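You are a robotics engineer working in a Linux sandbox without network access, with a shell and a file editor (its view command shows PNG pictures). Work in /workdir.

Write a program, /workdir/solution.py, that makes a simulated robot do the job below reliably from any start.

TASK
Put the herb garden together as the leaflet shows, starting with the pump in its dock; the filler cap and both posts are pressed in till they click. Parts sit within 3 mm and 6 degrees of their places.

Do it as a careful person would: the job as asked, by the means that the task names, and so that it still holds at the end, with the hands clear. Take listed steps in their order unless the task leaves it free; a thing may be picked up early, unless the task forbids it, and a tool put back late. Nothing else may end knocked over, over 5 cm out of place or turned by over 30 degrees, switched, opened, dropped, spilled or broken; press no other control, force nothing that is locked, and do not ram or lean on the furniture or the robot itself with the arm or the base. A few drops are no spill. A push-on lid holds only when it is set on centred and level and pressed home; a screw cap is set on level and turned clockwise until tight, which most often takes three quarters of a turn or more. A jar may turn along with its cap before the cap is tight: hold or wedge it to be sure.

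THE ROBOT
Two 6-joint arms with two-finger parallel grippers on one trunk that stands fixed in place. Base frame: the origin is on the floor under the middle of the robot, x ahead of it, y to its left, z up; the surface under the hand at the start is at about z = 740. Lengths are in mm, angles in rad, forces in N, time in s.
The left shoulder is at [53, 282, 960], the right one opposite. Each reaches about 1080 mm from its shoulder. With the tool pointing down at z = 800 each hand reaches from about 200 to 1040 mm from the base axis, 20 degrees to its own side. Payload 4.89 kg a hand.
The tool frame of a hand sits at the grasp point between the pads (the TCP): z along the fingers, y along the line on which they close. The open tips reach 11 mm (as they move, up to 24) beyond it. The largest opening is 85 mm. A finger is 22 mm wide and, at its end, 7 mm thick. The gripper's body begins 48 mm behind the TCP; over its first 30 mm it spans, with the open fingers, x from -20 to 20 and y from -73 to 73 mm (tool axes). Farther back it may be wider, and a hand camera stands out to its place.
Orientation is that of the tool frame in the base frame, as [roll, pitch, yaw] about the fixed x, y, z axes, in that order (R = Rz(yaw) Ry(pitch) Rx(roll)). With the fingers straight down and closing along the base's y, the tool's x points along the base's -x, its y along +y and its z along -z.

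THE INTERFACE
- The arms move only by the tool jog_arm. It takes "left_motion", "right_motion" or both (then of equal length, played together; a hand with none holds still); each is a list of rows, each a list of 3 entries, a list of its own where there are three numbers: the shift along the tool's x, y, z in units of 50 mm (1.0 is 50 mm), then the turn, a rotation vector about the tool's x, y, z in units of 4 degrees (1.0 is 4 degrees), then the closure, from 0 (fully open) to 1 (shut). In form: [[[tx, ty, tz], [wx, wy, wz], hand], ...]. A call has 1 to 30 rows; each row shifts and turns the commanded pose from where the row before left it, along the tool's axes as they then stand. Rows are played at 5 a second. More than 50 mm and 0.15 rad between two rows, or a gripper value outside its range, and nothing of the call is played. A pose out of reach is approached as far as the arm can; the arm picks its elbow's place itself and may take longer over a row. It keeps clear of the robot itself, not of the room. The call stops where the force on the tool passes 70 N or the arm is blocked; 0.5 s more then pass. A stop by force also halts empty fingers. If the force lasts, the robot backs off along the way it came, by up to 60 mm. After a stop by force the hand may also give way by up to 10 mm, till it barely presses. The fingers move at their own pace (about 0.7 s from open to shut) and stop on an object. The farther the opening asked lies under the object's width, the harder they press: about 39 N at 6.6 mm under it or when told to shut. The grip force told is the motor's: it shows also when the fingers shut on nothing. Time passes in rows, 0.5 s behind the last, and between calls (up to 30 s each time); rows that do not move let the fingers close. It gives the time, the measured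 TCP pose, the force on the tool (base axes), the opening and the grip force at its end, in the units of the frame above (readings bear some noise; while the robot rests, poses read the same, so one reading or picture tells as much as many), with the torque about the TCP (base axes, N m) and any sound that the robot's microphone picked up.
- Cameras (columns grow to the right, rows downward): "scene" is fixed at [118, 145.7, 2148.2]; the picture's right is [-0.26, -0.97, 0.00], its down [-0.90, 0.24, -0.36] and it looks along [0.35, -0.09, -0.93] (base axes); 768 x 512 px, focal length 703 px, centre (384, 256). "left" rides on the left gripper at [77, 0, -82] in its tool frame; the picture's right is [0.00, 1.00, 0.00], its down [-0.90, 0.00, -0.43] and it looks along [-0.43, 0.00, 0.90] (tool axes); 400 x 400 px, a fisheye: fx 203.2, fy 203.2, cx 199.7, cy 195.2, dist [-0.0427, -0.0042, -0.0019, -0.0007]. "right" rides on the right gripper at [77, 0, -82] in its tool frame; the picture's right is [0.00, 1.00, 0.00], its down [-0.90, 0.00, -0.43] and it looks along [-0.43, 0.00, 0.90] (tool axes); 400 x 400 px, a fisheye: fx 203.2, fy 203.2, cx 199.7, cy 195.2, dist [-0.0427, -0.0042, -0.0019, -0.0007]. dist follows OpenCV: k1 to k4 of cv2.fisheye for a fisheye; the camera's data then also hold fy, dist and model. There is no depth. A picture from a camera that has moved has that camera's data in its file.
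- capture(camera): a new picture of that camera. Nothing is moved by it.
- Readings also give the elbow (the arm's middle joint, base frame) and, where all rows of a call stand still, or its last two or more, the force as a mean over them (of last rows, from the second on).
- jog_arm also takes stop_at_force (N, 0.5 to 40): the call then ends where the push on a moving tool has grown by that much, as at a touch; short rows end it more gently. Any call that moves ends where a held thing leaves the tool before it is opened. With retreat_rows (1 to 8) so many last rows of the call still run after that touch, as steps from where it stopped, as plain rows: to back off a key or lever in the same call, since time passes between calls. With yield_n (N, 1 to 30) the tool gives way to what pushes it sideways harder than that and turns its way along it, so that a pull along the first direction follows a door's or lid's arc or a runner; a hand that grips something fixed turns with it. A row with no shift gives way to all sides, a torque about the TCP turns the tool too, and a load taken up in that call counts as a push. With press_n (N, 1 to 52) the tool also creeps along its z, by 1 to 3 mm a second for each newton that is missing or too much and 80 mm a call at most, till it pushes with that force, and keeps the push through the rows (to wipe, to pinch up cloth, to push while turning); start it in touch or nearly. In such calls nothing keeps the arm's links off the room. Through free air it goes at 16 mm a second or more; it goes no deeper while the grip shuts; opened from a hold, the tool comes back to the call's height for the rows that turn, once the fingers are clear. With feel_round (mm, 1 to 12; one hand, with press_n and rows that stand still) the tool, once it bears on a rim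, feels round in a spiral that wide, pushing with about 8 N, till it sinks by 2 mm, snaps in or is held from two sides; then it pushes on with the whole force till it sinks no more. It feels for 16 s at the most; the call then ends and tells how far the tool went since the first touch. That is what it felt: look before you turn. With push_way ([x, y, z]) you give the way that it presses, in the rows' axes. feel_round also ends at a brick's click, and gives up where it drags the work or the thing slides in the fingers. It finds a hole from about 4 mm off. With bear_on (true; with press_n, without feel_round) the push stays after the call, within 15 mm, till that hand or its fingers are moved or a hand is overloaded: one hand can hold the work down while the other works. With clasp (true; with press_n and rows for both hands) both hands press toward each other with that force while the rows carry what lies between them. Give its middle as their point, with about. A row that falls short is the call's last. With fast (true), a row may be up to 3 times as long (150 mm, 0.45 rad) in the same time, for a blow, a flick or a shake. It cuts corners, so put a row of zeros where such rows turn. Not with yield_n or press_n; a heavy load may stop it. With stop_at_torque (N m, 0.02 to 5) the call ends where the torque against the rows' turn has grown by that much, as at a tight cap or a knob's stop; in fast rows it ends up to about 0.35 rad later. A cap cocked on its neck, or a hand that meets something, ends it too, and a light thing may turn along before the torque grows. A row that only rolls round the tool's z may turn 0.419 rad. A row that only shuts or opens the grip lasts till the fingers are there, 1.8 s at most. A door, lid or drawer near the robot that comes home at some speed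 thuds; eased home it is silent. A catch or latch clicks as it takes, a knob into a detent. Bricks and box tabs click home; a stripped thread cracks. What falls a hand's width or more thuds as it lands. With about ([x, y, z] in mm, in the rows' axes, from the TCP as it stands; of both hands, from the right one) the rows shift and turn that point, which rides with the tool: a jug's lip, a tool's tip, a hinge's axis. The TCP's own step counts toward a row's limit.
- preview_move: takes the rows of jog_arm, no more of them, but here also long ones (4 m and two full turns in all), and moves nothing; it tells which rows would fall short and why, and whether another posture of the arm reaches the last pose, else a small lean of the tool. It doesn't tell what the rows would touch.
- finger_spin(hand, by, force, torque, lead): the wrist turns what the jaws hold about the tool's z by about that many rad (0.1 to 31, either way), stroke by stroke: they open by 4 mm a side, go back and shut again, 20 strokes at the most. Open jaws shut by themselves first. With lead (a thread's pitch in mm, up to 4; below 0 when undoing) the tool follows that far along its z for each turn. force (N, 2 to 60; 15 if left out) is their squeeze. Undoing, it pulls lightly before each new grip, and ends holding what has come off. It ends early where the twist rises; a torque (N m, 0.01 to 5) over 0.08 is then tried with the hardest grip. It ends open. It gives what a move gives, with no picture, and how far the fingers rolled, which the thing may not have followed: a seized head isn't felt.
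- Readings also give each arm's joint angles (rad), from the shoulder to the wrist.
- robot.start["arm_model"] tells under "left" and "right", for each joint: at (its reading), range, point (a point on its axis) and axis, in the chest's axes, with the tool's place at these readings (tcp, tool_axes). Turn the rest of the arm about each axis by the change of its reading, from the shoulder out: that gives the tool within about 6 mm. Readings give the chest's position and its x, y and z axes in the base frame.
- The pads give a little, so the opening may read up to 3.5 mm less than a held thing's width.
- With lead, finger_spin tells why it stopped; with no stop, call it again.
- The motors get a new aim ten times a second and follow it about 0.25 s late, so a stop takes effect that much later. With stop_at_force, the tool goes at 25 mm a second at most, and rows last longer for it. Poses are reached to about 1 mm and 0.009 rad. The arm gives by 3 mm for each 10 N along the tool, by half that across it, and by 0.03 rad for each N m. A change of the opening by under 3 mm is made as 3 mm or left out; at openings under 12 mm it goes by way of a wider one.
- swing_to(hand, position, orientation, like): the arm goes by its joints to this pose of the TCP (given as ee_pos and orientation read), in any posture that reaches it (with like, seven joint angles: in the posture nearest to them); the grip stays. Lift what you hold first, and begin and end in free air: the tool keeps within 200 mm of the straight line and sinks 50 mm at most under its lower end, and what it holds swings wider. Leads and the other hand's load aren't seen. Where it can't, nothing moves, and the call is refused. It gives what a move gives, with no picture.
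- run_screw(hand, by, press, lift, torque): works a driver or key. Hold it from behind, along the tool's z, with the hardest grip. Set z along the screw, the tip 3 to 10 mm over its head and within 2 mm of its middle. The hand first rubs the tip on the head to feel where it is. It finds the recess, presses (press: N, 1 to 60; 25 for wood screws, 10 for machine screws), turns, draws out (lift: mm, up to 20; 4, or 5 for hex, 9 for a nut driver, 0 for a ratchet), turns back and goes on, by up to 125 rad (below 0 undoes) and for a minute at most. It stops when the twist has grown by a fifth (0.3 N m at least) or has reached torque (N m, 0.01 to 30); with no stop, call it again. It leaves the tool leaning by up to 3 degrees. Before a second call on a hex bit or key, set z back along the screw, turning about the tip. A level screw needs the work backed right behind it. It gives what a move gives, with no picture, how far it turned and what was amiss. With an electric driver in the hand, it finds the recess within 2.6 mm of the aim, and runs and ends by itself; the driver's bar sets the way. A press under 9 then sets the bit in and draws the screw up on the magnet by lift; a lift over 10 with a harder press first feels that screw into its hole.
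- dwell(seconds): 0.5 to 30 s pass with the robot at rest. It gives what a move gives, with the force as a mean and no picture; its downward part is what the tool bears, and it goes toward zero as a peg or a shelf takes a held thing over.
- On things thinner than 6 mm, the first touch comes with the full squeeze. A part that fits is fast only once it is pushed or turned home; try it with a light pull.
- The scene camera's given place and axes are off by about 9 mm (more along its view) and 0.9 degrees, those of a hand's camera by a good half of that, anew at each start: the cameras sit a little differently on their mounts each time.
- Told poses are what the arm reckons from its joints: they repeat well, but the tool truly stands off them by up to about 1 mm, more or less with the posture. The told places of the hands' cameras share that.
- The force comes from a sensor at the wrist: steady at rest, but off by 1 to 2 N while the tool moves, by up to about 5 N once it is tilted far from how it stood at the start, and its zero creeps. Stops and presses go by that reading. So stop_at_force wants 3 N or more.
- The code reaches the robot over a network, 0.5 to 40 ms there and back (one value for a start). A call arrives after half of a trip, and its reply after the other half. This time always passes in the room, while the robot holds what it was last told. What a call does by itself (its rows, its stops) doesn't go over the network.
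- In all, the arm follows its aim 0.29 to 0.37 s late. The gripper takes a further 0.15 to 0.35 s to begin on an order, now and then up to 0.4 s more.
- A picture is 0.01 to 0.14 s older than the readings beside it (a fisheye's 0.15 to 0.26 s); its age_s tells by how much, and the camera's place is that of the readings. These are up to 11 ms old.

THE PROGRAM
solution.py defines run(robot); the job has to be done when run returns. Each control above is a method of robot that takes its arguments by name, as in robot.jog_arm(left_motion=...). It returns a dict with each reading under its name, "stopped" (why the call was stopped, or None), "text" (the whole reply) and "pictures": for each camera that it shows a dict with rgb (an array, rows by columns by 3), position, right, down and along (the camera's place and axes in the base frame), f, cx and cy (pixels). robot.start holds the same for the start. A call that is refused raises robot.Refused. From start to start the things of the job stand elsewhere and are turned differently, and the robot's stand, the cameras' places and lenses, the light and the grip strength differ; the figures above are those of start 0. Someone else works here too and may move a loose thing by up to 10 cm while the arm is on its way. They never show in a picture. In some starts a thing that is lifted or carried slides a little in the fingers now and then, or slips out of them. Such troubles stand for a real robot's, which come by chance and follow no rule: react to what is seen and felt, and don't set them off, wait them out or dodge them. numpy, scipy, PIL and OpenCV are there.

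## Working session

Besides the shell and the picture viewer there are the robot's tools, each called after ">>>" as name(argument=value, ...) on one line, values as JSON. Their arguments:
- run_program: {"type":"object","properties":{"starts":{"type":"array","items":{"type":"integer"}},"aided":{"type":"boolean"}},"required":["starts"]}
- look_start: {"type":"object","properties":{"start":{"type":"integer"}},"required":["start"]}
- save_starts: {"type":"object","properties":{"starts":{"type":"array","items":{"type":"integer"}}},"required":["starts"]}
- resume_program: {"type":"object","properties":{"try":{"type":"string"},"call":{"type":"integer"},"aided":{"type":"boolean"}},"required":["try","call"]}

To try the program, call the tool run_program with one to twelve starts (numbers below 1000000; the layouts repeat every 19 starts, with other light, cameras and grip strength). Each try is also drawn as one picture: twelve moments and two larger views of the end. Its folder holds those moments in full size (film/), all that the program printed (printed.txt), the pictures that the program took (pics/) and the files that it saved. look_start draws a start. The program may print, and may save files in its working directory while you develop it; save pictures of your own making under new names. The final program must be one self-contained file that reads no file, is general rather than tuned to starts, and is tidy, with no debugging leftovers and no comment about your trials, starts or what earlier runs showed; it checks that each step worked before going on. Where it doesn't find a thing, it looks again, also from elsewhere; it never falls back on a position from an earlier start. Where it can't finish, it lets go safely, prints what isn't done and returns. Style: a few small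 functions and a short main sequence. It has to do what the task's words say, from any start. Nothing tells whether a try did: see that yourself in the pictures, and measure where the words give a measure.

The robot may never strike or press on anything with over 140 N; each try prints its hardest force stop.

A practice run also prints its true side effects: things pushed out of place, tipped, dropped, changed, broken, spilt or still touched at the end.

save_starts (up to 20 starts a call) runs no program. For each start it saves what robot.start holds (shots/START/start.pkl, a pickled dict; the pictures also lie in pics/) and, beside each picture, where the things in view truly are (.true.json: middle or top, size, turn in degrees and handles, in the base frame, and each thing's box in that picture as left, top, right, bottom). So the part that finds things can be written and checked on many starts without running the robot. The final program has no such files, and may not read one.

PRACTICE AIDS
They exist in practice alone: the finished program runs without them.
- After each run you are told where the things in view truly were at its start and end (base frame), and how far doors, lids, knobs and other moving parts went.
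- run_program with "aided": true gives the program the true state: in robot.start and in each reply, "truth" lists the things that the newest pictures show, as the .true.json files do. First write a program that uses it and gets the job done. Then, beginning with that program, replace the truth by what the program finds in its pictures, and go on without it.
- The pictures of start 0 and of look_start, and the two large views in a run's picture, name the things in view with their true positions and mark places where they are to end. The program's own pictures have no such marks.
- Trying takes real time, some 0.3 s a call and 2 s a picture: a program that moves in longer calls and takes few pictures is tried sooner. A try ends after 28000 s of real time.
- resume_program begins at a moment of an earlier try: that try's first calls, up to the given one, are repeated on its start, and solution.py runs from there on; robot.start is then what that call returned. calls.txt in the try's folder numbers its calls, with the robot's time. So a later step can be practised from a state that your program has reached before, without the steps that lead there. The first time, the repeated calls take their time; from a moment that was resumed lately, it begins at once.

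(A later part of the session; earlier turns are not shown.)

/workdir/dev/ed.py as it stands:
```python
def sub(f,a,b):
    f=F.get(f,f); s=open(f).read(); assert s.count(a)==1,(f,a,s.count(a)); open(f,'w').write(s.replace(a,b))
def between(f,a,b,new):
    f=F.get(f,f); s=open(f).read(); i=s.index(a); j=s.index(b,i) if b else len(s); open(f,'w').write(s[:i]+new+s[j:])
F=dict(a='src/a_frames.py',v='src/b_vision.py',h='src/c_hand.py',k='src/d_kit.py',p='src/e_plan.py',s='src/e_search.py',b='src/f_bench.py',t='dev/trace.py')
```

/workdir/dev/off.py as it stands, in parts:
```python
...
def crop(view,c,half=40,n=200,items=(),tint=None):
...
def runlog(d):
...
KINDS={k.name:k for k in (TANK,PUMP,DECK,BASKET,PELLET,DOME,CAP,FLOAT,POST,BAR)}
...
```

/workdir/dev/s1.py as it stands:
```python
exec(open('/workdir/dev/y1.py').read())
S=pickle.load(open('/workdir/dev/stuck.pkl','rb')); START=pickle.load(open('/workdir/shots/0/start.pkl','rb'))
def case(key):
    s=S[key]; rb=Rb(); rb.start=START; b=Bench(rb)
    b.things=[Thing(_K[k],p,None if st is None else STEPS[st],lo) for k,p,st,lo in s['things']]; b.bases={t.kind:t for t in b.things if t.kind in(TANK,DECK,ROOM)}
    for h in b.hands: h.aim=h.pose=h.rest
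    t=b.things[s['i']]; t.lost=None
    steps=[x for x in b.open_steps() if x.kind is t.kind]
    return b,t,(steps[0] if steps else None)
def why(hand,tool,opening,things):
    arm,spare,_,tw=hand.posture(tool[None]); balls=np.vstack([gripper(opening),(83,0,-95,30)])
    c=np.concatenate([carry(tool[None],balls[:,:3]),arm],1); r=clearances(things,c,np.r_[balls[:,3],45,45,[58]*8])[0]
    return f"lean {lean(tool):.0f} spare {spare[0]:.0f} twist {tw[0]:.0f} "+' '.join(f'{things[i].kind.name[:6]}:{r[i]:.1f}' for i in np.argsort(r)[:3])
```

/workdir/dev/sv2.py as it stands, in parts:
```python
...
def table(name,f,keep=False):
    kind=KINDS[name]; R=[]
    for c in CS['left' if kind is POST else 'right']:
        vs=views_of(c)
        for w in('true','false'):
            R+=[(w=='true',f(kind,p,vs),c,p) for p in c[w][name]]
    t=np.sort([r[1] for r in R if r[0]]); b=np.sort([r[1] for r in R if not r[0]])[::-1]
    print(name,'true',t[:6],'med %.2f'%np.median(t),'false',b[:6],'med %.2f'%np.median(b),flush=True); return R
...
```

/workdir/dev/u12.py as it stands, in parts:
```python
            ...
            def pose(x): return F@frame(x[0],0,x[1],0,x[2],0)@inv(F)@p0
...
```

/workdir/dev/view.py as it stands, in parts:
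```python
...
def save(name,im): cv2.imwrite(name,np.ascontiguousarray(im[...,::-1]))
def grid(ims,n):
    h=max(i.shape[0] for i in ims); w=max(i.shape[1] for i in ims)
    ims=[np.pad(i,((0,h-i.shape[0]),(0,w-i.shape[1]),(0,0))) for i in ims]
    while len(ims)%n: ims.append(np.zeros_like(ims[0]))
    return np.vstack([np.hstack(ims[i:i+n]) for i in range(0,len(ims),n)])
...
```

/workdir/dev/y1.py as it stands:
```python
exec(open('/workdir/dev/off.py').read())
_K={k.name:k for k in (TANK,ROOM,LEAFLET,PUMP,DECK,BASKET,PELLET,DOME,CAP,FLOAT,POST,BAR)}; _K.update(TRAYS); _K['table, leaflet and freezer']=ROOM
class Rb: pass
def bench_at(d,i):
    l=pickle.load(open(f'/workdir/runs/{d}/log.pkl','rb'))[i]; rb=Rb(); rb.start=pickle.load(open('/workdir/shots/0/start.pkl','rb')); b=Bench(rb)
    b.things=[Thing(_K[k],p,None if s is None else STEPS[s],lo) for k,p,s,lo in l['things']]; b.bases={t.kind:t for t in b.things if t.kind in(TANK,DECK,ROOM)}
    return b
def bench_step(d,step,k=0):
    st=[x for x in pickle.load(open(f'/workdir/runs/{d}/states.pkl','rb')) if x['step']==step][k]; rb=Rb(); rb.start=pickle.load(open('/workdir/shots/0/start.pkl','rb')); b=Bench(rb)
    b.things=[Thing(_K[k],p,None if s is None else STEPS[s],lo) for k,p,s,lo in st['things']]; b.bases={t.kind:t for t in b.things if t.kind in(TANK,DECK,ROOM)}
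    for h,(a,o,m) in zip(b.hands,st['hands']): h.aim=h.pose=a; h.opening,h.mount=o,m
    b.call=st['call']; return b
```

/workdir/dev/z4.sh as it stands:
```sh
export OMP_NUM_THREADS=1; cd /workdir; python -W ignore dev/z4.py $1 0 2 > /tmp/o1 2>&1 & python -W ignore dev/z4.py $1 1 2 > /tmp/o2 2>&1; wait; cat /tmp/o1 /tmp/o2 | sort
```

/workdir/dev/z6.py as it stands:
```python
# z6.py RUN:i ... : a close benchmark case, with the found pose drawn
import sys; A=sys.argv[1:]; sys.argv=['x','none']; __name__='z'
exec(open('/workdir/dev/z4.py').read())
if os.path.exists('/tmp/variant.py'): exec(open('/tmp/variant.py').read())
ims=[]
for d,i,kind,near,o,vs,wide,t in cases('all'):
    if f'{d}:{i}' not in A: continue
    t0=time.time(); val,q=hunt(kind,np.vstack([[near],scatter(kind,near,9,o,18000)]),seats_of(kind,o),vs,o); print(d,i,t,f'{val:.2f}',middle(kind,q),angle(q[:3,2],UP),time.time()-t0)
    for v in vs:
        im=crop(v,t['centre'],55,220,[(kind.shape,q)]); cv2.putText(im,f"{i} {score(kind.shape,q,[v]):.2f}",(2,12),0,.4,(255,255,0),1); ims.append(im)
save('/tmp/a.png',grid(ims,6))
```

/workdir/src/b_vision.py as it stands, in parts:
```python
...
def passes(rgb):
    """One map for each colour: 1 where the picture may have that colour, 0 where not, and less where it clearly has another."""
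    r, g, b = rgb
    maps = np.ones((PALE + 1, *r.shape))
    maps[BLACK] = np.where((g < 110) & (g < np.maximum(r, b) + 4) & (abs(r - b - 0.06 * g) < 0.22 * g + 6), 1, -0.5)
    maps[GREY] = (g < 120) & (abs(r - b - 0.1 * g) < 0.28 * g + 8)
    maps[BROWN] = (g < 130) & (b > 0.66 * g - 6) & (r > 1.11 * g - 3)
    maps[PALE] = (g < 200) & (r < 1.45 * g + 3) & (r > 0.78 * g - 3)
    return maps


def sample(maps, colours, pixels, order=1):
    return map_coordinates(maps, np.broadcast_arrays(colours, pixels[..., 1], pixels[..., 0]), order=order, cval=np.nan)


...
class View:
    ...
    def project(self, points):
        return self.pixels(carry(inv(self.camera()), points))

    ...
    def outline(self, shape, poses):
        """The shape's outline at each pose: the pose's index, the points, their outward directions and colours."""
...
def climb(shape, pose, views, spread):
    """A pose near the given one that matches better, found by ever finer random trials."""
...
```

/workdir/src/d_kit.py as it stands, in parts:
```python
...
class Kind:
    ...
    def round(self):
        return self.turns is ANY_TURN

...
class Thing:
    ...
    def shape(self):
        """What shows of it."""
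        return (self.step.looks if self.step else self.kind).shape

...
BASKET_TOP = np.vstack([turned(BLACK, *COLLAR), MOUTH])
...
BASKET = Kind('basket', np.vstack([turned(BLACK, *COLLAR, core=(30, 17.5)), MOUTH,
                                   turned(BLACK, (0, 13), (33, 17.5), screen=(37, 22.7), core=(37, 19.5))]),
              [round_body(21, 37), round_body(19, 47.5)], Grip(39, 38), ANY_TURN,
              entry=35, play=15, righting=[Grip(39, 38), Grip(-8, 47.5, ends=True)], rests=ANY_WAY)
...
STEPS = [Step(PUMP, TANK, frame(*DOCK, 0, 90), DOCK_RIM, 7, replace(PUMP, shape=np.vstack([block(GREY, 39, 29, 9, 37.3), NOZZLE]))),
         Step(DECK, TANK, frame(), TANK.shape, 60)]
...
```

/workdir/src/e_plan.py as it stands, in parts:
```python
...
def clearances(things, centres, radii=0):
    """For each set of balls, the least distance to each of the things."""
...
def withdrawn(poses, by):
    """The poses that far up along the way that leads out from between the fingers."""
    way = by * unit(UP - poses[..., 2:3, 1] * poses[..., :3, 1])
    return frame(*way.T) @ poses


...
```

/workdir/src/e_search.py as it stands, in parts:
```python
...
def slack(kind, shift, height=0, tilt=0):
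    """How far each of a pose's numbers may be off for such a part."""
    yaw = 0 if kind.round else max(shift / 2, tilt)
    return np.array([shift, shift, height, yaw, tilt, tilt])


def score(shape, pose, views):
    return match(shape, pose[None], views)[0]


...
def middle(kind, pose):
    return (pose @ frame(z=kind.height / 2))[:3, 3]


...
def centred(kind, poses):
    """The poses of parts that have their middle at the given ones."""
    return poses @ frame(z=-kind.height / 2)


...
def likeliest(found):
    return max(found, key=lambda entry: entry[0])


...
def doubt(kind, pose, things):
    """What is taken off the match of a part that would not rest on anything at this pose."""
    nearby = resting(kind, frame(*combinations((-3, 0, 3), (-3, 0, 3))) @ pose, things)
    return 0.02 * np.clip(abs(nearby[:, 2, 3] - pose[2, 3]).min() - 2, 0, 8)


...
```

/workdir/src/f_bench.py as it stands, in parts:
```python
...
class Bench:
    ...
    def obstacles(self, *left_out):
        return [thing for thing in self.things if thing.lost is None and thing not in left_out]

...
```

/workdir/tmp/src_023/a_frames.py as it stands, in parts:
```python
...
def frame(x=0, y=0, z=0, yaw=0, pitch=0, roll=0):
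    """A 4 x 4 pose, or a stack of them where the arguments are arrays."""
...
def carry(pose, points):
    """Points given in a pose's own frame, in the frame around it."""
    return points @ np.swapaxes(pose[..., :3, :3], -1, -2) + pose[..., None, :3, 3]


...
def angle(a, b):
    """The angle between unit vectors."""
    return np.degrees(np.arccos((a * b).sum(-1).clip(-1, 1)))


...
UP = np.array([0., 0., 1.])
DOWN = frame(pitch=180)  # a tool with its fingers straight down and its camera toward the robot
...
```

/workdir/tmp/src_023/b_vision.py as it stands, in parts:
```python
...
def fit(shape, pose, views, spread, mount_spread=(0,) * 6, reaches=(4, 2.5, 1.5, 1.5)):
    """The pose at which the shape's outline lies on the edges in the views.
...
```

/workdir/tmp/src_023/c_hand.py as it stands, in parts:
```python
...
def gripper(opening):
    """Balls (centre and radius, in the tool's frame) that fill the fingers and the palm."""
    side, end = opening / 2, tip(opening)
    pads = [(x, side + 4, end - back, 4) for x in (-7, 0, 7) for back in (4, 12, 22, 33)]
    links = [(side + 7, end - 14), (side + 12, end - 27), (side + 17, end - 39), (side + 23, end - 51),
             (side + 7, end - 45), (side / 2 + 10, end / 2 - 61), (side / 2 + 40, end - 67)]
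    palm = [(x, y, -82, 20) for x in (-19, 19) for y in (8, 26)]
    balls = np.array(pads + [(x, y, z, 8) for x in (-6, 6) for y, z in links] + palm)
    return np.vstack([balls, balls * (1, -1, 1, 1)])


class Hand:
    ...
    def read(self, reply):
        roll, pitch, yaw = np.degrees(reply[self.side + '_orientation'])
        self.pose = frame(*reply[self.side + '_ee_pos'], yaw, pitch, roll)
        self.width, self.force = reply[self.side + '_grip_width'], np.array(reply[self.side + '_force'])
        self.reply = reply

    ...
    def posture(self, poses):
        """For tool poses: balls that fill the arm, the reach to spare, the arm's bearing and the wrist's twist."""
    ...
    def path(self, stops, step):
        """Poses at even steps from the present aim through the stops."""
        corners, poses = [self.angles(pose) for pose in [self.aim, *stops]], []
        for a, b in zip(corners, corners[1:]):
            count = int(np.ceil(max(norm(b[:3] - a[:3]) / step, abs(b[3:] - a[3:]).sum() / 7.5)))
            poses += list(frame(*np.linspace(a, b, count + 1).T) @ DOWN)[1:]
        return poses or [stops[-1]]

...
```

```bash
cd /workdir; awk '/^FIND post/{n++} n>=1&&n<=4' runs/023_start414/trace.txt | grep -v "pic \|look_a\|park/move" | cut -c1-200 | head -70
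```

```text
FIND post [917.9  33.8 749.5] tilt 90 m0.98 -
STEP 16 post at call 873
LOCATE post mate [ 815.5 -147.9  800.   -90. ] moved [-0.1 -0.2  0.   0.   0.   0. ] m0.95 
LOCATE post part [923.5 117.3 749.   -4.2] moved [-0.4  0.7  0.   0.   0.   0. ] m0.98 -
  #881 t2643 r take/travel/move n19 [ 922.    -4.7  791.8 -110.9   58.2  -19.3] lag[-0.  -0.4 -0.4] w26.4 F[-0.5 -0.4  2.5]   
  #882 t2644 r bring/take/creep n9 [ 919.9   -4.6  783.6 -111.    58.1  -19.4] lag[ 2.5 -0.6 18. ] w26.4 F[-0.5 -0.1  3.1]  STOP touch 
TROUBLE take the fingers met something beside the post
Looking again, as the fingers met something beside the post.
  #883 t2645 r run/let_go/grip n1 [ 920.    -4.6  783.7 -111.    58.   -19.6] lag[0.1 0.  0.1] w36.4 F[ 0.9 -0.3  3.4]   
  #884 t2647 r run/let_go/move n5 [ 920.3   -4.2  900.  -110.9   58.1  -19.4] lag[0.4 0.4 0. ] w36.4 F[-1.  -0.1  2.1]   
INSPECT [793.9 -14.5 740.  -89.9] lost ['post']
LEADS 14 [array([823.6, 109.4]), array([763.5,  83.5])]
HUNT 0.98 [917.1  34.1 749.6] tilt 90
HUNT 0.96 [918.1  33.7 748.1] tilt 89
FIND post [918.1  33.7 748.1] tilt 89 m0.96 -
STEP 16 post at call 906
LOCATE post mate [ 815.2 -148.   800.   -89.9] moved [-0.2 -0.2  0.   0.   0.   0. ] m0.97 
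LOCATE post part [923.9 114.7 747.4 175.8] moved [-0.4 -1.7  0.   0.   0.   0. ] m0.99 -
  #913 t2746 r take/travel/move n17 [ 920.   -30.6  792.7 -106.3   48.2  -15.9] lag[-1.1  0.3 -0.5] w25.7 F[-0.8  0.   2.4]   
  #914 t2748 r bring/take/creep n9 [ 916.5  -30.1  773.6 -106.4   48.   -16.2] lag[0.2 0.5 6.7] w25.7 F[1.2 0.4 2.7]  STOP touch 
TROUBLE take the fingers met something beside the post
Looking again, as the fingers met something beside the post.
  #915 t2749 r run/let_go/grip n1 [ 916.5  -30.   773.8 -106.3   48.3  -16.2] lag[0.  0.1 0.2] w35.5 F[2.2 1.2 3.4]   
  #916 t2751 r run/let_go/move n6 [ 916.3  -30.6  900.3 -106.2   48.5  -15.9] lag[-0.2 -0.5  0.3] w35.5 F[-0.7  0.2  2.1]   
INSPECT [793.1 -15.  740.  -90.3] lost ['post']
LEADS 15 [array([762.9,  84.2]), array([ 822.1, -186.2]), array([ 710.2, -125.2])]
HUNT 0.97 [915.5  33.9 752.6] tilt 93
HUNT 0.98 [917.9  34.  748.2] tilt 89
FIND post [917.9  34.  748.2] tilt 89 m0.98 -
STEP 16 post at call 936
LOCATE post mate [ 813.6 -148.1  800.   -90.3] moved [-0.2  0.4  0.   0.   0.   0. ] m0.96 
LOCATE post part [924.3 118.2 747.5  -4.4] moved [0.  1.4 0.  0.  0.  0. ] m0.86 -
  #944 t2837 r take/travel/move n15 [921.  -25.7 794.   77.5 -38.8  12.9] lag[-0.1  0.1 -0.8] w25.7 F[-0.7  0.   2. ]   
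  #945 t2839 r bring/take/creep n9 [917.2 -25.5 768.   77.6 -38.8  12.8] lag[ 0.6 -0.1 -0.6] w25.7 F[-0.4  0.2  3. ]   
  #946 t2840 r bring/take/grip n1 [916.4 -24.8 768.4  77.6 -38.8  12.8] lag[-0.4  0.7 -0. ] w15.6 F[-0.5  0.2  2.2]   
  #947 t2842 r bring/take/move n7 [917.  -25.3 880.1  77.6 -38.8  12.7] lag[ 0.3 -0.   0.1] w15.6 F[-0.7  0.   1.8] HELD [924.3 117.8 859.3] -  
TAKE post w16 right pitch 50 plan 92
  #948 t2849 r put/travel/move n30 [ 801.5 -111.4 1036.6  -50.1   -8.3    2.7] lag[-1.1  0.1 -0.4] w15.6 F[0.5 1.5 0.7] HELD [ 877.  -193.7  944.5] -  
  #949 t2853 r put/travel/move n17 [ 816.4 -167.5  988.1  -80.3   50.1   -0. ] lag[-0.5  0.2 -0.3] w15.6 F[-1.3  0.1  1.7] HELD [ 812.9 -147.6  844.8] -  
  #950 t2855 r put/lower/move n4 [ 816.3 -167.5  981.4  -80.3   50.     0. ] lag[-0.6  0.2  0. ] w15.6 F[-1.4  0.1  2.2] HELD [ 813.  -147.9  838. ] -  
  #951 t2858 r put/lower/creep n25 [ 816.9 -168.3  971.7  -80.3   50.1   -0. ] lag[-0.6 -0.3 23.3] w15.6 F[-1.  -0.1  2.8] HELD [ 813.5 -148.6  828.3] - STOP touch 
  #952 t2859 r put/lower/move n4 [ 816.7 -168.4  987.6  -80.3   50.1   -0. ] lag[-0.4  0.5 -0.1] w15.6 F[-0.8  0.2  1.3] HELD [ 813.3 -148.7  844.2] -  
  #953 t2863 r put/lower/creep n29 [ 817.1 -169.   971.6  -80.3   50.1    0.1] lag[-0.6  0.5 23.2] w15.6 F[-1.   0.3  2.9] HELD [ 813.9 -149.2  828.2] - STOP touch 
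  #954 t2864 r put/lower/move n4 [ 816.3 -166.7  987.6  -80.3   50.1   -0. ] lag[-0.4 -0.2  0. ] w15.6 F[-0.5 -0.5  1.4] HELD [ 812.9 -147.   844.2] -  
  #955 t2868 r put/lower/creep n29 [ 816.  -166.9  971.9  -80.3   50.1    0.1] lag[-1.3 -0.4 23.5] w15.6 F[-0.8  0.1  3.3] HELD [ 812.8 -147.1  828.5] - STOP touch 
  #956 t2869 r put/lower/move n4 [ 818.5 -167.6  987.7  -80.3   50.1   -0. ] lag[ 0.4 -0.1 -0.2] w15.6 F[-1.   0.2  1.4] HELD [ 815.1 -147.9  844.3] -  
  #957 t2873 r put/lower/creep n29 [ 818.3 -168.   971.9  -80.3   50.1    0.1] lag[ 0.2 -0.5 23.5] w15.6 F[-0.4  0.3  2.8] HELD [ 815.1 -148.2  828.5] - STOP touch 
  #958 t2874 r put/lower/move n4 [ 816.4 -167.7  987.7  -80.3   49.7   -0.6] lag[ 0.6  0.2 -0.2] w15.6 F[-0.7  0.   1.5] HELD [ 812.1 -149.1  844.2] -  
  #959 t2878 r put/lower/creep n29 [ 816.5 -166.9  971.9  -80.3   49.9   -0.6] lag[ 0.4  0.2 23.5] w15.6 F[-0.9  0.6  2.6] HELD [ 812.1 -147.8  828.5] - STOP touch 
  #960 t2879 r put/lower/move n4 [ 817.7 -168.1  987.5  -80.    49.8    0.5] lag[-0.6  0.6 -0.4] w15.6 F[-0.9  0.3  1.6] HELD [ 815.2 -148.8  844.1] -  
  #961 t2883 r put/lower/creep n29 [ 818.2 -168.9  971.7  -79.9   50.     0.7] lag[-0.1 -0.2 23.3] w15.6 F[-0.5 -0.1  2.5] HELD [ 816.1 -149.2  828.3] - STOP touch 
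  #962 t2884 r put/lower/move n4 [ 817.7 -165.8  987.1  -80.4   49.8    0. ] lag[-0.2  0.5 -0.6] w15.6 F[-0.8  0.2  1.7] HELD [ 814.5 -146.7  843.6] -  
  #963 t2888 r put/lower/creep n29 [ 817.6 -166.3  972.   -80.3   50.     0.1] lag[-0.3  0.  23.6] w15.6 F[-0.9  0.1  2.7] HELD [ 814.4 -146.8  828.6] - STOP touch 
  #964 t2889 r put/lower/move n4 [ 815.9 -168.8  987.5  -80.4   50.1    0.1] lag[-0.1  0.3 -0.5] w15.6 F[-0.7  0.2  1.6] HELD [ 812.7 -149.   844.1] -  
  #965 t2893 r put/lower/creep n29 [ 816.2 -169.2  971.6  -80.3   50.1    0.1] lag[ 0.4  0.4 23.2] w15.6 F[-0.9 -0.1  2.9] HELD [ 813.  -149.4  828.2] - STOP touch 
  #966 t2894 r put/lower/move n4 [ 816.1 -166.3  987.5  -80.3   49.7   -0.4] lag[ 0.5  0.4 -0.1] w15.6 F[-0.8 -0.3  1.3] HELD [ 812.2 -147.5  844. ] -  
  #967 t2898 r put/lower/creep n29 [ 815.4 -167.3  971.7  -80.3   49.9   -0.4] lag[-0.2 -0.6 23.3] w15.6 F[-0.5  0.2  2.6] HELD [ 811.4 -148.1  828.3] - STOP touch 
  #968 t2899 r put/lower/move n4 [ 817.3 -170.2  987.7  -80.3   50.1    0.3] lag[-0.1 -0.1  0. ] w15.6 F[-0.8  0.2  1. ] HELD [ 814.5 -150.3  844.3] -  
  #969 t2903 r put/lower/creep n29 [ 817.4 -170.4  971.6  -80.3   50.2    0.3] lag[ 0.6 -0.2 23.2] w15.6 F[-0.4  0.   2.9] HELD [ 814.5 -150.3  828.3] - STOP touch 
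  #970 t2904 r put/lower/move n4 [ 816.7 -164.9  987.1  -80.3   49.8   -0.4] lag[ 0.2  0.5 -0.5] w15.1 F[-0.6 -0.2  1.4] HELD [ 812.7 -146.   843.6] -  
  #971 t2908 r put/lower/creep n29 [ 816.6 -165.6  971.9  -80.3   49.9   -0.3] lag[ 0.1 -0.2 23.5] w15.1 F[-0.8  0.2  2.7] HELD [ 812.8 -146.4  828.5] - STOP touch 
  #972 t2909 r put/lower/move n4 [ 818.3 -169.9  987.4  -79.9   50.     0.3] lag[-0.2 -0.  -0.5] w15.1 F[-0.8  0.3  1. ] HELD [ 815.4 -150.3  844. ] -  
  #973 t2913 r put/lower/creep n29 [ 818.4 -170.2  971.4  -79.8   50.3    0.4] lag[-0.1 -0.3 23. ] w15.1 F[-0.6  0.2  2.5] HELD [ 815.4 -149.8  828.1] - STOP touch 
  #974 t2914 r put/lower/move n4 [ 817.4 -164.6  986.7  -80.4   49.9   -0.3] lag[-0.3  0.6 -0.7] w15.1 F[-1.  -0.4  1.2] HELD [ 813.5 -145.4  843.3] -  
  #975 t2918 r put/lower/creep n28 [ 818.2 -165.8  971.9  -80.4   50.3   -0.4] lag[-0.3 -0.5 23.5] w15.1 F[-1.4 -0.4  3.3] HELD [ 814.1 -145.6  828.6] - STOP touch 
  #976 t2919 r put/lower/move n4 [ 816.1 -169.9  987.1  -80.6   49.4   -0. ] lag[-0.1  0.4 -0.8] w15.1 F[-1.2  0.5  2.2] HELD [ 813.  -151.8  843.5] -  
  #977 t2923 r put/lower/creep n29 [ 816.  -169.8  971.8  -80.5   49.6    0.1] lag[ 0.1 -0.7 23.4] w15.1 F[-0.9  0.1  2.1] HELD [ 813.  -151.1  828.3] - STOP touch 
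  #978 t2924 r put/lower/move n4 [ 815.4 -165.   987.5  -80.1   49.7   -0. ] lag[ 0.   0.6 -0.3] w15.1 F[-1.   0.2  1.1] HELD [ 812.1 -146.1  844. ] -  
  #979 t2928 r put/lower/creep n29 [ 815.5 -165.3  972.8  -80.    49.8    0.1] lag[ 0.1  0.3 24.4] w15.1 F[-1.1  0.   2.9] HELD [ 812.3 -146.2  829.3] - STOP touch 
  #980 t2929 r put/lower/move n4 [ 818.9 -166.6  988.7  -80.4   50.2   -0.3] lag[-0.4  0.7 -0.1] w15.1 F[-0.8  0.1  1.6] HELD [ 815.  -146.6  845.4] -  
```

```bash
cd /workdir; export OMP_NUM_THREADS=1; cat > /tmp/q.py <<'E'
exec(open('/workdir/dev/s1.py').read())
for key,p,w in (('023_414:13',[919.9,-4.6,783.6,-111,58.1,-19.4],26.4),('023_414:14',[916.5,-30.1,773.6,-106.4,48,-16.2],25.7)):
    b,t,step=case(key); o=b.obstacles(); tool=frame(*p)@DOWN
    for by in (-18,-10,-5,0,10,25): print(by,why(b.left,withdrawn(tool,by),w,o))
    balls=gripper(w); c=carry(tool,balls[:,:3]); r=clearances([x for x in o if x is not t],c[:,None],balls[:,3:]).min(1); print(balls[np.argsort(r)[:3]],np.sort(r)[:3])
    arm=b.left.posture(tool[None])[0][0]; print(arm, clearances(o,arm[:,None]).min(1))
E
python -W ignore /tmp/q.py
```

```text
-18 lean 60 spare -170 twist -52 tank:2.5 table :3.1 post:4.0
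-10 lean 60 spare -171 twist -52 tank:3.9 deck:4.7 post:6.1
-5 lean 60 spare -172 twist -52 tank:4.8 deck:5.5 post:8.8
0 lean 60 spare -173 twist -52 tank:5.7 deck:6.4 post:12.3
10 lean 60 spare -174 twist -52 deck:9.2 tank:11.0 post:20.5
25 lean 60 spare -177 twist -52 deck:20.0 tank:23.5 dome:32.5
[[ -6.   -46.6  -43.23   8.  ]
 [  6.   -46.6  -43.23   8.  ]
 [-19.   -26.   -82.    20.  ]] [ 5.71  9.84 12.88]
[[ 922.49 -101.66  839.42]
 [ 923.99 -157.99  871.82]
 [ 925.5  -214.32  904.22]
 [ 860.05 -177.95  970.5 ]
 [ 925.14  -60.82  970.5 ]
 [ 841.01  -14.06  969.48]
 [ 756.88   32.7   968.46]
 [ 672.74   79.46  967.44]
 [ 588.61  126.22  966.42]
 [ 504.47  172.97  965.4 ]] [ 68.62  87.94 122.24 138.29 149.38 120.13 124.3  143.93 205.88 225.4 ]
-18 lean 50 spare -168 twist -58 table :-9.2 tank:1.4 post:2.8
-10 lean 50 spare -169 twist -58 table :-1.3 post:2.8 tank:2.9
-5 lean 50 spare -170 twist -58 post:3.5 table :3.6 tank:3.8
0 lean 50 spare -171 twist -58 tank:4.8 post:4.8 deck:5.5
10 lean 50 spare -173 twist -58 deck:7.7 tank:8.9 post:10.8
25 lean 50 spare -176 twist -58 deck:17.6 tank:20.9 post:23.4
[[ -6.   -46.42 -43.19   8.  ]
 [  6.   -46.42 -43.19   8.  ]
 [ -7.    16.85  19.81   4.  ]] [4.78 7.97 8.52]
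[[ 923.91 -115.6   845.57]
 [ 928.21 -165.22  887.33]
 [ 932.51 -214.84  929.1 ]
 [ 859.59 -174.57  984.44]
 [ 924.36  -57.27  984.44]
 [ 840.32  -10.86  982.06]
 [ 756.27   35.55  979.69]
 [ 672.22   81.95  977.31]
 [ 588.17  128.36  974.93]
 [ 504.13  174.77  972.56]] [ 72.81 102.06 144.61 149.12 160.31 132.35 135.33 152.07 211.2  232.56]
```

```bash
cd /workdir; export OMP_NUM_THREADS=1; python - <<'E'
exec(open('dev/ed.py').read())
sub('h',"(side / 2 + 40, end - 67)]","(side / 2 + 40, end - 67),\n             (side / 3 + 47, -53 - side / 2.3), (side / 6 + 55, -63 - side / 1.8)]")
E
python -W ignore /tmp/q.py | grep -v "^ *\[ *[0-9][0-9][0-9]"; grep -h -B1 "fingers met" runs/0{15,18,21,23}_*/trace.txt | grep creep | cut -c1-150
```

```text
-18 lean 60 spare -170 twist -52 tank:-7.3 deck:-6.5 table :3.1
-10 lean 60 spare -171 twist -52 deck:-4.6 tank:-0.9 post:6.1
-5 lean 60 spare -172 twist -52 deck:-0.3 tank:1.8 post:8.8
0 lean 60 spare -173 twist -52 deck:3.1 tank:5.5 post:12.3
10 lean 60 spare -174 twist -52 deck:9.2 tank:11.0 post:20.5
25 lean 60 spare -177 twist -52 deck:20.0 tank:23.5 dome:27.0
[[ -6.   -51.4  -58.74   8.  ]
 [ -6.   -57.2  -70.33   8.  ]
 [ -6.   -46.6  -43.23   8.  ]] [3.13 4.49 5.71]
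[[ 922.49 -101.66  839.42]
-18 lean 50 spare -168 twist -58 table :-9.2 tank:-7.3 deck:-6.6
-10 lean 50 spare -169 twist -58 deck:-3.8 table :-1.3 tank:-0.8
-5 lean 50 spare -170 twist -58 deck:0.8 tank:1.2 post:3.5
0 lean 50 spare -171 twist -58 deck:2.7 tank:4.8 post:4.8
10 lean 50 spare -173 twist -58 deck:7.7 tank:8.9 post:10.8
25 lean 50 spare -176 twist -58 deck:17.6 tank:20.9 post:23.4
[[ -6.   -51.28 -58.59   8.  ]
 [ -6.   -46.42 -43.19   8.  ]
 [ -6.   -57.14 -70.14   8.  ]] [2.68 4.78 5.73]
[[ 923.91 -115.6   845.57]
  #290 t791 r bring/take/creep n11 [ 564.2 -504.3  788.9  -20.2   -0.1    0.2] lag[-0.5  1.3 13.2] w55.2 F[ 0.2 -0.1 -0.4]  STOP touch 
  #283 t796 l bring/take/creep n8 [691.4 508.9 788.6  60.  -10.2  -0.1] lag[-0.   0.2  5.9] w28.4 F[-0.8 -0.5  0.7]  STOP touch 
  #332 t1198 r bring/take/creep n7 [870.3  11.9 865.9  58.2 -19.9   0.2] lag[ 0.1  0.7 14.3] w48.5 F[-0.7 -0.3  1.6]  STOP touch 
  #687 t2379 r approach/take/creep n11 [ 945.8 -332.3  807.    11.1  -10.4   -4.6] lag[-0.3  2.3 27.6] w64.0 F[-0.3  0.   1.2]  STOP touch 
  #716 t2478 r approach/take/creep n11 [ 944.3 -337.7  805.1   12.9  -21.6   -4.2] lag[ 0.7  0.8 27. ] w64.0 F[ 0.3  0.6 -0.8]  STOP touch 
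  #747 t2586 r approach/take/creep n12 [ 939.2 -337.6  802.2   15.2  -41.8   -6.4] lag[ 0.1  1.6 26.4] w64.0 F[-0.2 -0.2  0.7]  STOP touch 
  #882 t2644 r bring/take/creep n9 [ 919.9   -4.6  783.6 -111.    58.1  -19.4] lag[ 2.5 -0.6 18. ] w26.4 F[-0.5 -0.1  3.1]  STOP touch 
  #914 t2748 r bring/take/creep n9 [ 916.5  -30.1  773.6 -106.4   48.   -16.2] lag[0.2 0.5 6.7] w25.7 F[1.2 0.4 2.7]  STOP touch 
  #1031 t3092 r bring/take/creep n10 [ 922.7   -3.2  789.8 -119.9   66.4  -27.5] lag[ 5.1  0.2 28. ] w25.7 F[0.6 0.6 4.5]  STOP touch 
```

```bash
cd /workdir; export OMP_NUM_THREADS=1; python - <<'E'
exec(open('dev/ed.py').read())
sub('h',"(side / 2 + 40, end - 67),\n             (side / 3 + 47, -53 - side / 2.3), (side / 6 + 55, -63 - side / 1.8)]","(side / 2 + 42, end - 67),\n             (side / 3 + 51, -53 - side / 2.3), (side / 6 + 58, -63 - side / 1.8)]")
E
cat dev/z7.py dev/z3.py
```

```text
# z7.py KIND RUNPREFIX.. : repeats the logged 'locate' fits of a part and compares with the truth
exec(open('/workdir/dev/off.py').read())
name=sys.argv[1]; kind=KINDS[name]
if os.path.exists('/tmp/variant.py'): exec(open('/tmp/variant.py').read())
runs=[d for d in sorted(os.listdir('/workdir/runs')) if d[:3] in sys.argv[2:]]
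R={'loose':[],'seated':[]}
for d in runs:
    for l in runlog(d):
        if 'confirm' not in l: continue
        n,part,p0,p=l['confirm']
        if n!=name or not part or p0[2,2]<.99: continue
        t=truth_of(l,name,p)
        if not t or t['tilt']>2: continue
        v=l['view']; q=fit(kind.shape,p0,[v],slack(kind,2)); e=lambda q:[*(q[:2,3]-t['centre'][:2]),(numbers(q)[3]-t['yaw']+90)%180-90]
        R['loose' if 'take' in l['name'] else 'seated'].append([score(kind.shape,q,[v]),*e(q),*e(p)])
for k,x in R.items():
    x=np.array(x); print(k,len(x),'score',np.percentile(x[:,0],[0,10,50]),'new',x[:,1:4].mean(0),x[:,1:4].std(0),'old',x[:,4:].mean(0),x[:,4:].std(0))
# z3.py RUN... : repeats the logged surveys offline and compares with the truth
exec(open('/workdir/dev/y1.py').read())
for d in sys.argv[1:]:
    L=runlog(d); out=''
    for side in ('left','right'):
        ids=[i for i,l in enumerate(L) if 'survey' in l['name'] and l['side']==side]; b=bench_at(d,ids[0]); h=getattr(b,side); vs=iter([L[i]['view'] for i in ids+ids]); used=[]
        def look(*a): used.append(next(vs)); return used[-1]
        b.look_from=look; n=len(b.things); base=b.bases[DECK if side=='left' else TANK].pose[:2,3]+((0,140) if side=='left' else (-20,-330)); b.survey(h,*base)
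        T=[t for i in ids for t in L[i]['truth'] or []]; out+=f' | {side[0]} {len(ids)}/{len(used)}:'
        for t in b.things[n:]:
            if t.kind.name=='tray': continue
            c=[norm(np.array(x['centre'])-middle(t.kind,t.pose)) for x in T if x['name']==NM.get(t.kind.name)]
            s=score(t.kind.shape,t.pose,used)
            if t.lost is not None: out+=f' {t.kind.name[:2]}LOST'
            elif s<.66 or c and min(c)>3: out+=f' {t.kind.name[:2]}{s:.2f}'+(f'e{min(c):.0f}' if c else '')
    print(d,out,flush=True)
```

```bash
cd /workdir; export OMP_NUM_THREADS=1; cat > /tmp/q.py <<'E'
exec(open('/workdir/dev/off.py').read())
import re
R={}
for d in [d for d in sorted(os.listdir('/workdir/runs')) if d[:3] in ('018','021') and os.path.exists(f'/workdir/runs/{d}/log.pkl')]:
    for l in runlog(d):
        if 'confirm' not in l: continue
        n,part,p0,p=l['confirm']
        if p0[2,2]<.99: continue
        if n=='basket' and part: key='loose' if 'take' in l['name'] else 'seated'; shape=BASKET.shape if key=='loose' else BASKET_TOP
        elif n=='pellet' and not part: key='pmate'; shape=BASKET_TOP
        elif n=='dome' and not part: key='dmate'; shape=STEPS[10].mate
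        else: continue
        v=l['view']; q=fit(shape,p0,[v],slack(BASKET,2)); s=score(shape,q,[v]); R.setdefault(key,[]).append([s,*(q-p)[:2,3]])
        if s<.6: print(d,l['call'],key,round(s,2))
for k,x in R.items():
    x=np.array(x); print(k,len(x),'score',np.percentile(x[:,0],[0,10,50]),'new-old',x[:,1:].mean(0),x[:,1:].std(0),abs(x[:,1:]).max(0))
E
python -W ignore /tmp/q.py > /tmp/o1 2>&1 & python -W ignore dev/z3.py $(ls runs | grep "^021\|^023" | grep -v 401) > /tmp/o2 2>&1; wait; cat /tmp/o1 /tmp/o2
```

```text
018_start200 365 dmate 0.55
loose 65 score [0.82 0.88 0.97] new-old [0. 0.] [0.   0.01] [0.02 0.03]
seated 64 score [0.81 0.85 0.92] new-old [0. 0.] [0. 0.] [0.01 0.01]
pmate 68 score [0.74 0.82 0.92] new-old [0. 0.] [0. 0.] [0.02 0.01]
dmate 67 score [0.55 0.7  0.86] new-old [ 0. -0.] [0. 0.] [0.01 0.01]
021_start306  | l 6/3: | r 3/3:
021_start309  | l 3/3: | r 6/6: do0.50e2
021_start310  | l 3/3: | r 3/3:
021_start312  | l 3/3: | r 3/3:
021_start315  | l 3/3: | r 6/6:
021_start317  | l 3/3: | r 3/3:
021_start320  | l 3/3: | r 6/6: ba0.48e0
021_start321  | l 6/3: pu0.63e1 | r 6/6: ba0.54e0
023_start405  | l 3/3: po0.66 | r 3/3:
023_start407  | l 3/3: | r 3/3: do0.66e1
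023_start409  | l 3/3: | r 3/3:
023_start412  | l 3/3: | r 6/6: do0.58e1
023_start414  | l 3/3: | r 3/3:
023_start416  | l 3/3: | r 6/6: do0.63e1 do0.60e1
023_start417  | l 3/3: | r 6/6: ba0.60e0 do0.64e1
```

```bash
cd /workdir; export OMP_NUM_THREADS=1; cat > /tmp/q.py <<'E'
exec(open('/workdir/dev/y1.py').read())
ims=[]
for d in ('021_start320','021_start321','023_start417'):
    L=runlog(d); ids=[i for i,l in enumerate(L) if 'survey' in l['name'] and l['side']=='right']; vs=[L[i]['view'] for i in ids]
    P=[p for k,p,*_ in L[ids[-1]+1]['things'] if k=='basket']; sc=[score(BASKET.shape,p,vs) for p in P]; print(d,np.round(sc,2),vs[0].hand.gains); p=P[np.argmin(sc)]
    for v in vs[:6]:
        i,pts,out,c=v.outline(BASKET.shape,p[None]); px=v.project(carry(p,pts-2.5*out)); rgb=sample(v.rgb,np.arange(3)[:,None],px); ps=sample(v.passes,c,px,0)
        print('  ',f'{score(BASKET.shape,p,[v]):.2f}',np.nanmedian(rgb,1),'fail',(ps<0).mean().round(2),np.nanmedian(rgb[:,ps<0],1) if (ps<0).any() else '')
        ims.append(crop(v,middle(BASKET,p),50,160,[(BASKET.shape,p)]))
    ims+=[ims[-1]*0]*(-len(ims)%6)
save('/tmp/a.png',grid(ims,6))
E
python -W ignore /tmp/q.py
```

```text
021_start320 [0.45 0.86 0.92 0.84] [0.99 1.   1.04]
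   0.37 [22.38 18.45 17.05] fail 0.4 [25.52 15.35  6.55]
   0.81 [14.5  14.08 12.74] fail 0.05 [39.73 30.82 23.1 ]
   0.62 [18.26 15.72 14.47] fail 0.17 [44.04 30.86 18.5 ]
   0.29 [28.23 22.38 14.97] fail 0.46 [40.88 24.04  9.36]
   0.26 [24.31 19.96 16.89] fail 0.47 [24.76 13.9   4.26]
   0.28 [21.74 18.13 13.92] fail 0.57 [26.06 14.97  6.44]
021_start321 [0.86 0.97 0.87 0.56] [0.96 1.   1.05]
   0.27 [16.6  14.56 12.98] fail 0.47 [23.47 13.81  7.82]
   0.85 [15.04 13.34 10.36] fail 0.07 [18.49 12.95  8.29]
   0.77 [16.8  13.62  8.08] fail 0.1 [18.53 12.95  7.22]
   0.72 [16.66 16.63 16.57] fail 0.07 [25.78 20.12 13.32]
   0.16 [20.89 17.29 15.53] fail 0.69 [22.07 15.46  7.36]
   0.28 [19.79 17.92 16.92] fail 0.69 [25.06 16.71  9.42]
023_start417 [0.84 0.81 0.53 0.88] [1.03 1.   0.98]
   0.47 [22.2  20.56 20.57] fail 0.35 [25.08 19.24 12.79]
   0.77 [17.33 17.98 16.38] fail 0.09 [38.82 29.26 20.8 ]
   0.68 [19.33 21.32 15.15] fail 0.15 [65.07 49.97 36.89]
   0.74 [26.25 25.69 20.97] fail 0.1 [57.68 44.26 33.22]
   0.17 [29.84 26.2  19.59] fail 0.54 [41.47 30.91 16.52]
   0.34 [22.94 22.69 19.76] fail 0.4 [30.34 25.33 21.43]
```

View /tmp/a.png

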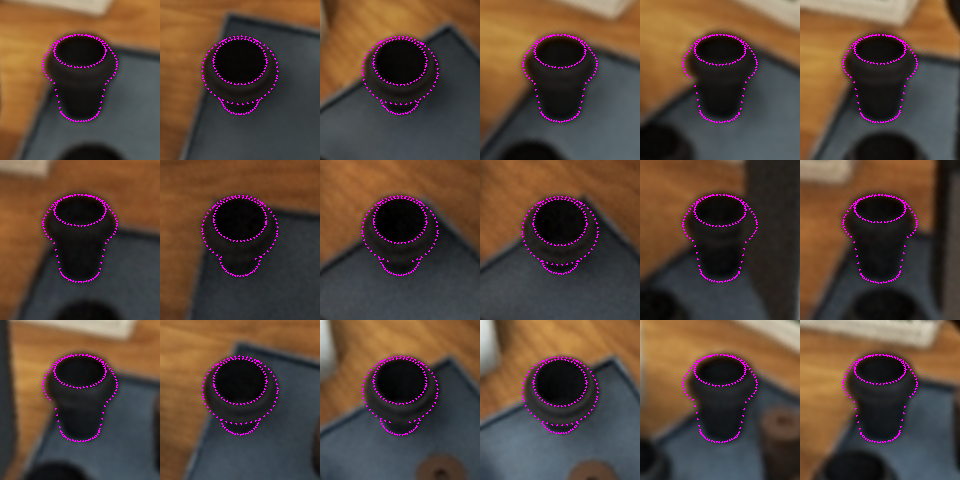

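```bash
cd /workdir; export OMP_NUM_THREADS=1; python - <<'E'
exec(open('dev/ed.py').read())
sub('v',"(g < np.maximum(r, b) + 4) & (abs(r - b - 0.06 * g) < 0.22 * g + 6)","(g < np.maximum(r, b) + 9) & (abs(r - b - 0.06 * g - 7) < 0.22 * g + 17)")
E
python -W ignore /tmp/q.py | grep start;  bash dev/z4.sh bask;  bash dev/z4.sh dome
```

```text
021_start320 [0.8  0.91 0.92 0.85] [0.99 1.   1.04]
021_start321 [0.94 0.97 0.93 0.93] [0.96 1.   1.05]
023_start417 [0.92 0.93 0.86 0.91] [1.03 1.   0.98]
020_start64 67 basket [909.0, -352.0, 766.0] 91 -> 0.71 err 4 tilt 156
020_start67 48 basket [855.0, -18.0, 837.0] 0 -> 0.83 err 5 tilt 0
023_start407 235 basket [895.0, -273.0, 762.0] 77 -> 0.75 err 2 tilt 98
023_start409 170 basket [944.0, -291.0, 762.0] 77 -> 0.68 err 10 tilt 131
bad 1 of 20 [1.08 1.58 0.9 ]
bad 3 of 21 [1.77 3.48 0.86]
020_start66 151 dome [816.0, -41.0, 837.0] 13 -> 0.93 err 3 tilt 0
023_start409 345 dome [859.0, 9.0, 837.0] 20 -> 0.89 err 1 tilt 34
023_start414 111 dome [821.0, 22.0, 837.0] 18 -> 0.95 err 2 tilt 0
023_start414 128 dome [823.0, 16.0, 838.0] 14 -> 0.90 err 4 tilt 0
023_start416 278 dome [767.0, -43.0, 839.0] 33 -> 0.67 err 4 tilt 26
023_start416 289 dome [767.0, -42.0, 839.0] 32 -> 0.58 err 2 tilt 28
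bad 1 of 22 [1.31 1.92 0.86]
bad 4 of 23 [1.53 2.73 0.87]
```

```bash
cd /workdir; export OMP_NUM_THREADS=1; timeout 400 python -W ignore dev/z6.py 020_start64:67 020_start67:48 023_start407:235 023_start409:170 023_start416:278 023_start416:289 023_start409:345 023_start414:111 | cut -c1-20,110-
```

```text
020_start64 67 {'nam6.0, 'tilt': 91, 'foot_top_z': [744.0, 787.0]} 0.72 [ 907.58 -352.58  764.82] 90.91353831551811 8.234421253204346
020_start67 48 {'nam03.0, 'tilt': 0, 'foot_top_z': [813.0, 860.0]} 0.83 [856.92 -18.44 834.43] 0.0 10.403577327728271
023_start407 235 {'n -43.0, 'tilt': 77, 'foot_top_z': [736.0, 788.0]} 0.72 [ 894.04 -272.35  765.62] 111.89028607730972 7.581986427307129
023_start409 170 {'n 4.0, 'tilt': 77, 'foot_top_z': [736.0, 788.0]} 0.65 [ 947.15 -289.94  768.42] 114.19084860700191 8.465180158615112
023_start409 345 {'n.0, 'tilt': 20, 'foot_top_z': [810.0, 864.0]} 0.94 [863.8   11.09 829.11] 0.0 7.114126443862915
023_start414 111 {'n14.0, 'tilt': 18, 'foot_top_z': [811.0, 862.0]} 0.94 [821.17  20.72 835.45] 2.2588727439225506e-06 6.964856147766113
023_start416 278 {'n-30.0, 'tilt': 33, 'foot_top_z': [812.0, 867.0]} 0.69 [769.42 -40.92 836.55] 29.336176036180564 7.17868447303772
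023_start416 289 {'n-29.0, 'tilt': 32, 'foot_top_z': [812.0, 866.0]} 0.54 [769.79 -37.2  832.25] 16.539677185920734 7.529616355895996
```

View /tmp/a.png

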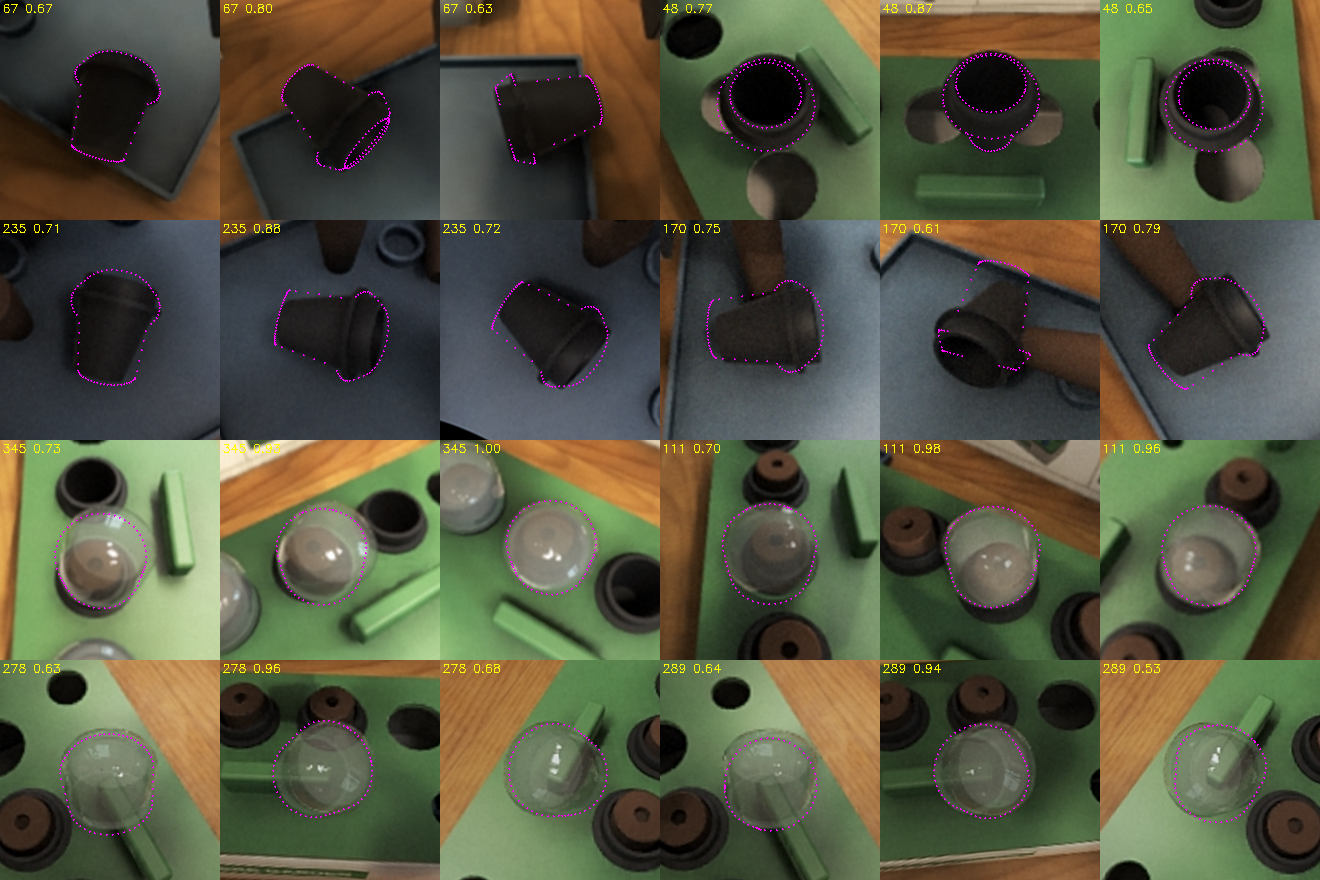

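```bash
cd /workdir; export OMP_NUM_THREADS=1; python - <<'E'
exec(open('dev/ed.py').read())
between('s',"def settled(","def doubt(",'''@cache
def lying(kind):
    """The tilt at which a round part lies on a table."""
    tilts = np.arange(60, 121)
    return tilts[carry(centred(kind, frame(pitch=tilts)), kind.shape[:, :3])[..., 2].min(1).argmax()]


def settled(kind, pose):
    """The pose turned about the part's middle to the nearest way in which it rests on a level surface."""
    if kind.round:
        x, y, _ = axis = pose[:3, 2]
        tilt = min((0, lying(kind), 180), key=lambda tilt: abs(tilt - angle(axis, UP)))
        return centred(kind, frame(*middle(kind, pose), np.degrees(np.arctan2(y, x)), tilt))
    lowest, turn = pose[:3, abs(pose[2, :3]).argmax()], frame()
    turn[:3, :3] = Rotation.align_vectors(UP * np.sign(lowest[2]), lowest)[0].as_matrix()
    return frame(*middle(kind, pose)) @ turn @ frame(*-middle(kind, pose)) @ pose


def refine(kind, pose, views):
    """The match and pose of a part that is roughly at the pose and may be tilted; it is taken as settled if that fits as well."""
    rough = climb(kind.shape, pose, views, slack(kind, 5, 5, 500 / max(kind.size, kind.height / 2, 40)))
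    found = [(rough, -0.07), (fit(kind.shape, rough, views, slack(kind, 3, 3, 4)), 0)]
    level = settled(kind, rough)
    if angle(level[:3, 2], rough[:3, 2]) < 30:
        turns = (abs(level[2, 2::-1]) > 0.5) * (not kind.round, 1, 1)
        found.append((fit(kind.shape, level, views, 3 * np.r_[1, 1, 1, turns]), 0.06))
    return likeliest([(score(kind.shape, pose, views) + bonus, pose) for pose, bonus in found])


''')
E
python -c "
exec(open('dev/off.py').read()); print([(k.name,lying(k)) for k in KINDS.values() if k.round])"; bash dev/z4.sh bask;  bash dev/z4.sh floa,fill
```

```text
[('basket', np.int64(75)), ('pellet', np.int64(83)), ('dome', np.int64(90)), ('filler cap', np.int64(117)), ('float stick', np.int64(85)), ('post', np.int64(90))]
020_start64 67 basket [909.0, -352.0, 766.0] 91 -> 0.71 err 4 tilt 156
023_start405 34 basket [755.0, -236.0, 766.0] 66 -> 0.78 err 1 tilt 75
bad 1 of 20 [0.91 1.66 0.91]
bad 1 of 21 [1.15 1.67 0.87]
020_start67 173 filler cap [808.0, -115.0, 822.0] 21 -> 0.91 err 1 tilt 0
023_start416 326 filler cap [604.0, 301.0, 758.0] 148 -> 0.69 err 8 tilt 180
023_start417 204 float stick [760.0, 509.0, 784.0] 0 -> 0.42 err 17 tilt 28
bad 1 of 17 [2.08 1.36 0.81]
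bad 2 of 17 [1.92 2.42 0.85]
```

```bash
cd /workdir; export OMP_NUM_THREADS=1; bash dev/z4.sh pell;  bash dev/z4.sh ligh,deck
```

```text
016_start46 130 pellet [653.0, -214.0, 761.0] 99 -> 1.00 err 1 tilt 83
016_start46 139 pellet [653.0, -214.0, 761.0] 99 -> 1.00 err 1 tilt 83
023_start417 110 pellet [810.0, -51.0, 831.0] 35 -> 0.53 err 22 tilt 115
023_start417 116 pellet [810.0, -51.0, 831.0] 35 -> 0.73 err 18 tilt 24
023_start417 122 pellet [810.0, -51.0, 831.0] 35 -> 0.68 err 26 tilt 15
bad 2 of 31 [1.78 1.64 0.97]
bad 3 of 32 [2.01 2.48 0.97]
020_start66 327 light bar [792.0, 157.0, 769.0] 93 -> 0.70 err 1 tilt 74
bad 0 of 15 [1.36 0.62 0.88]
bad 1 of 14 [1.25 1.83 0.9 ]
```

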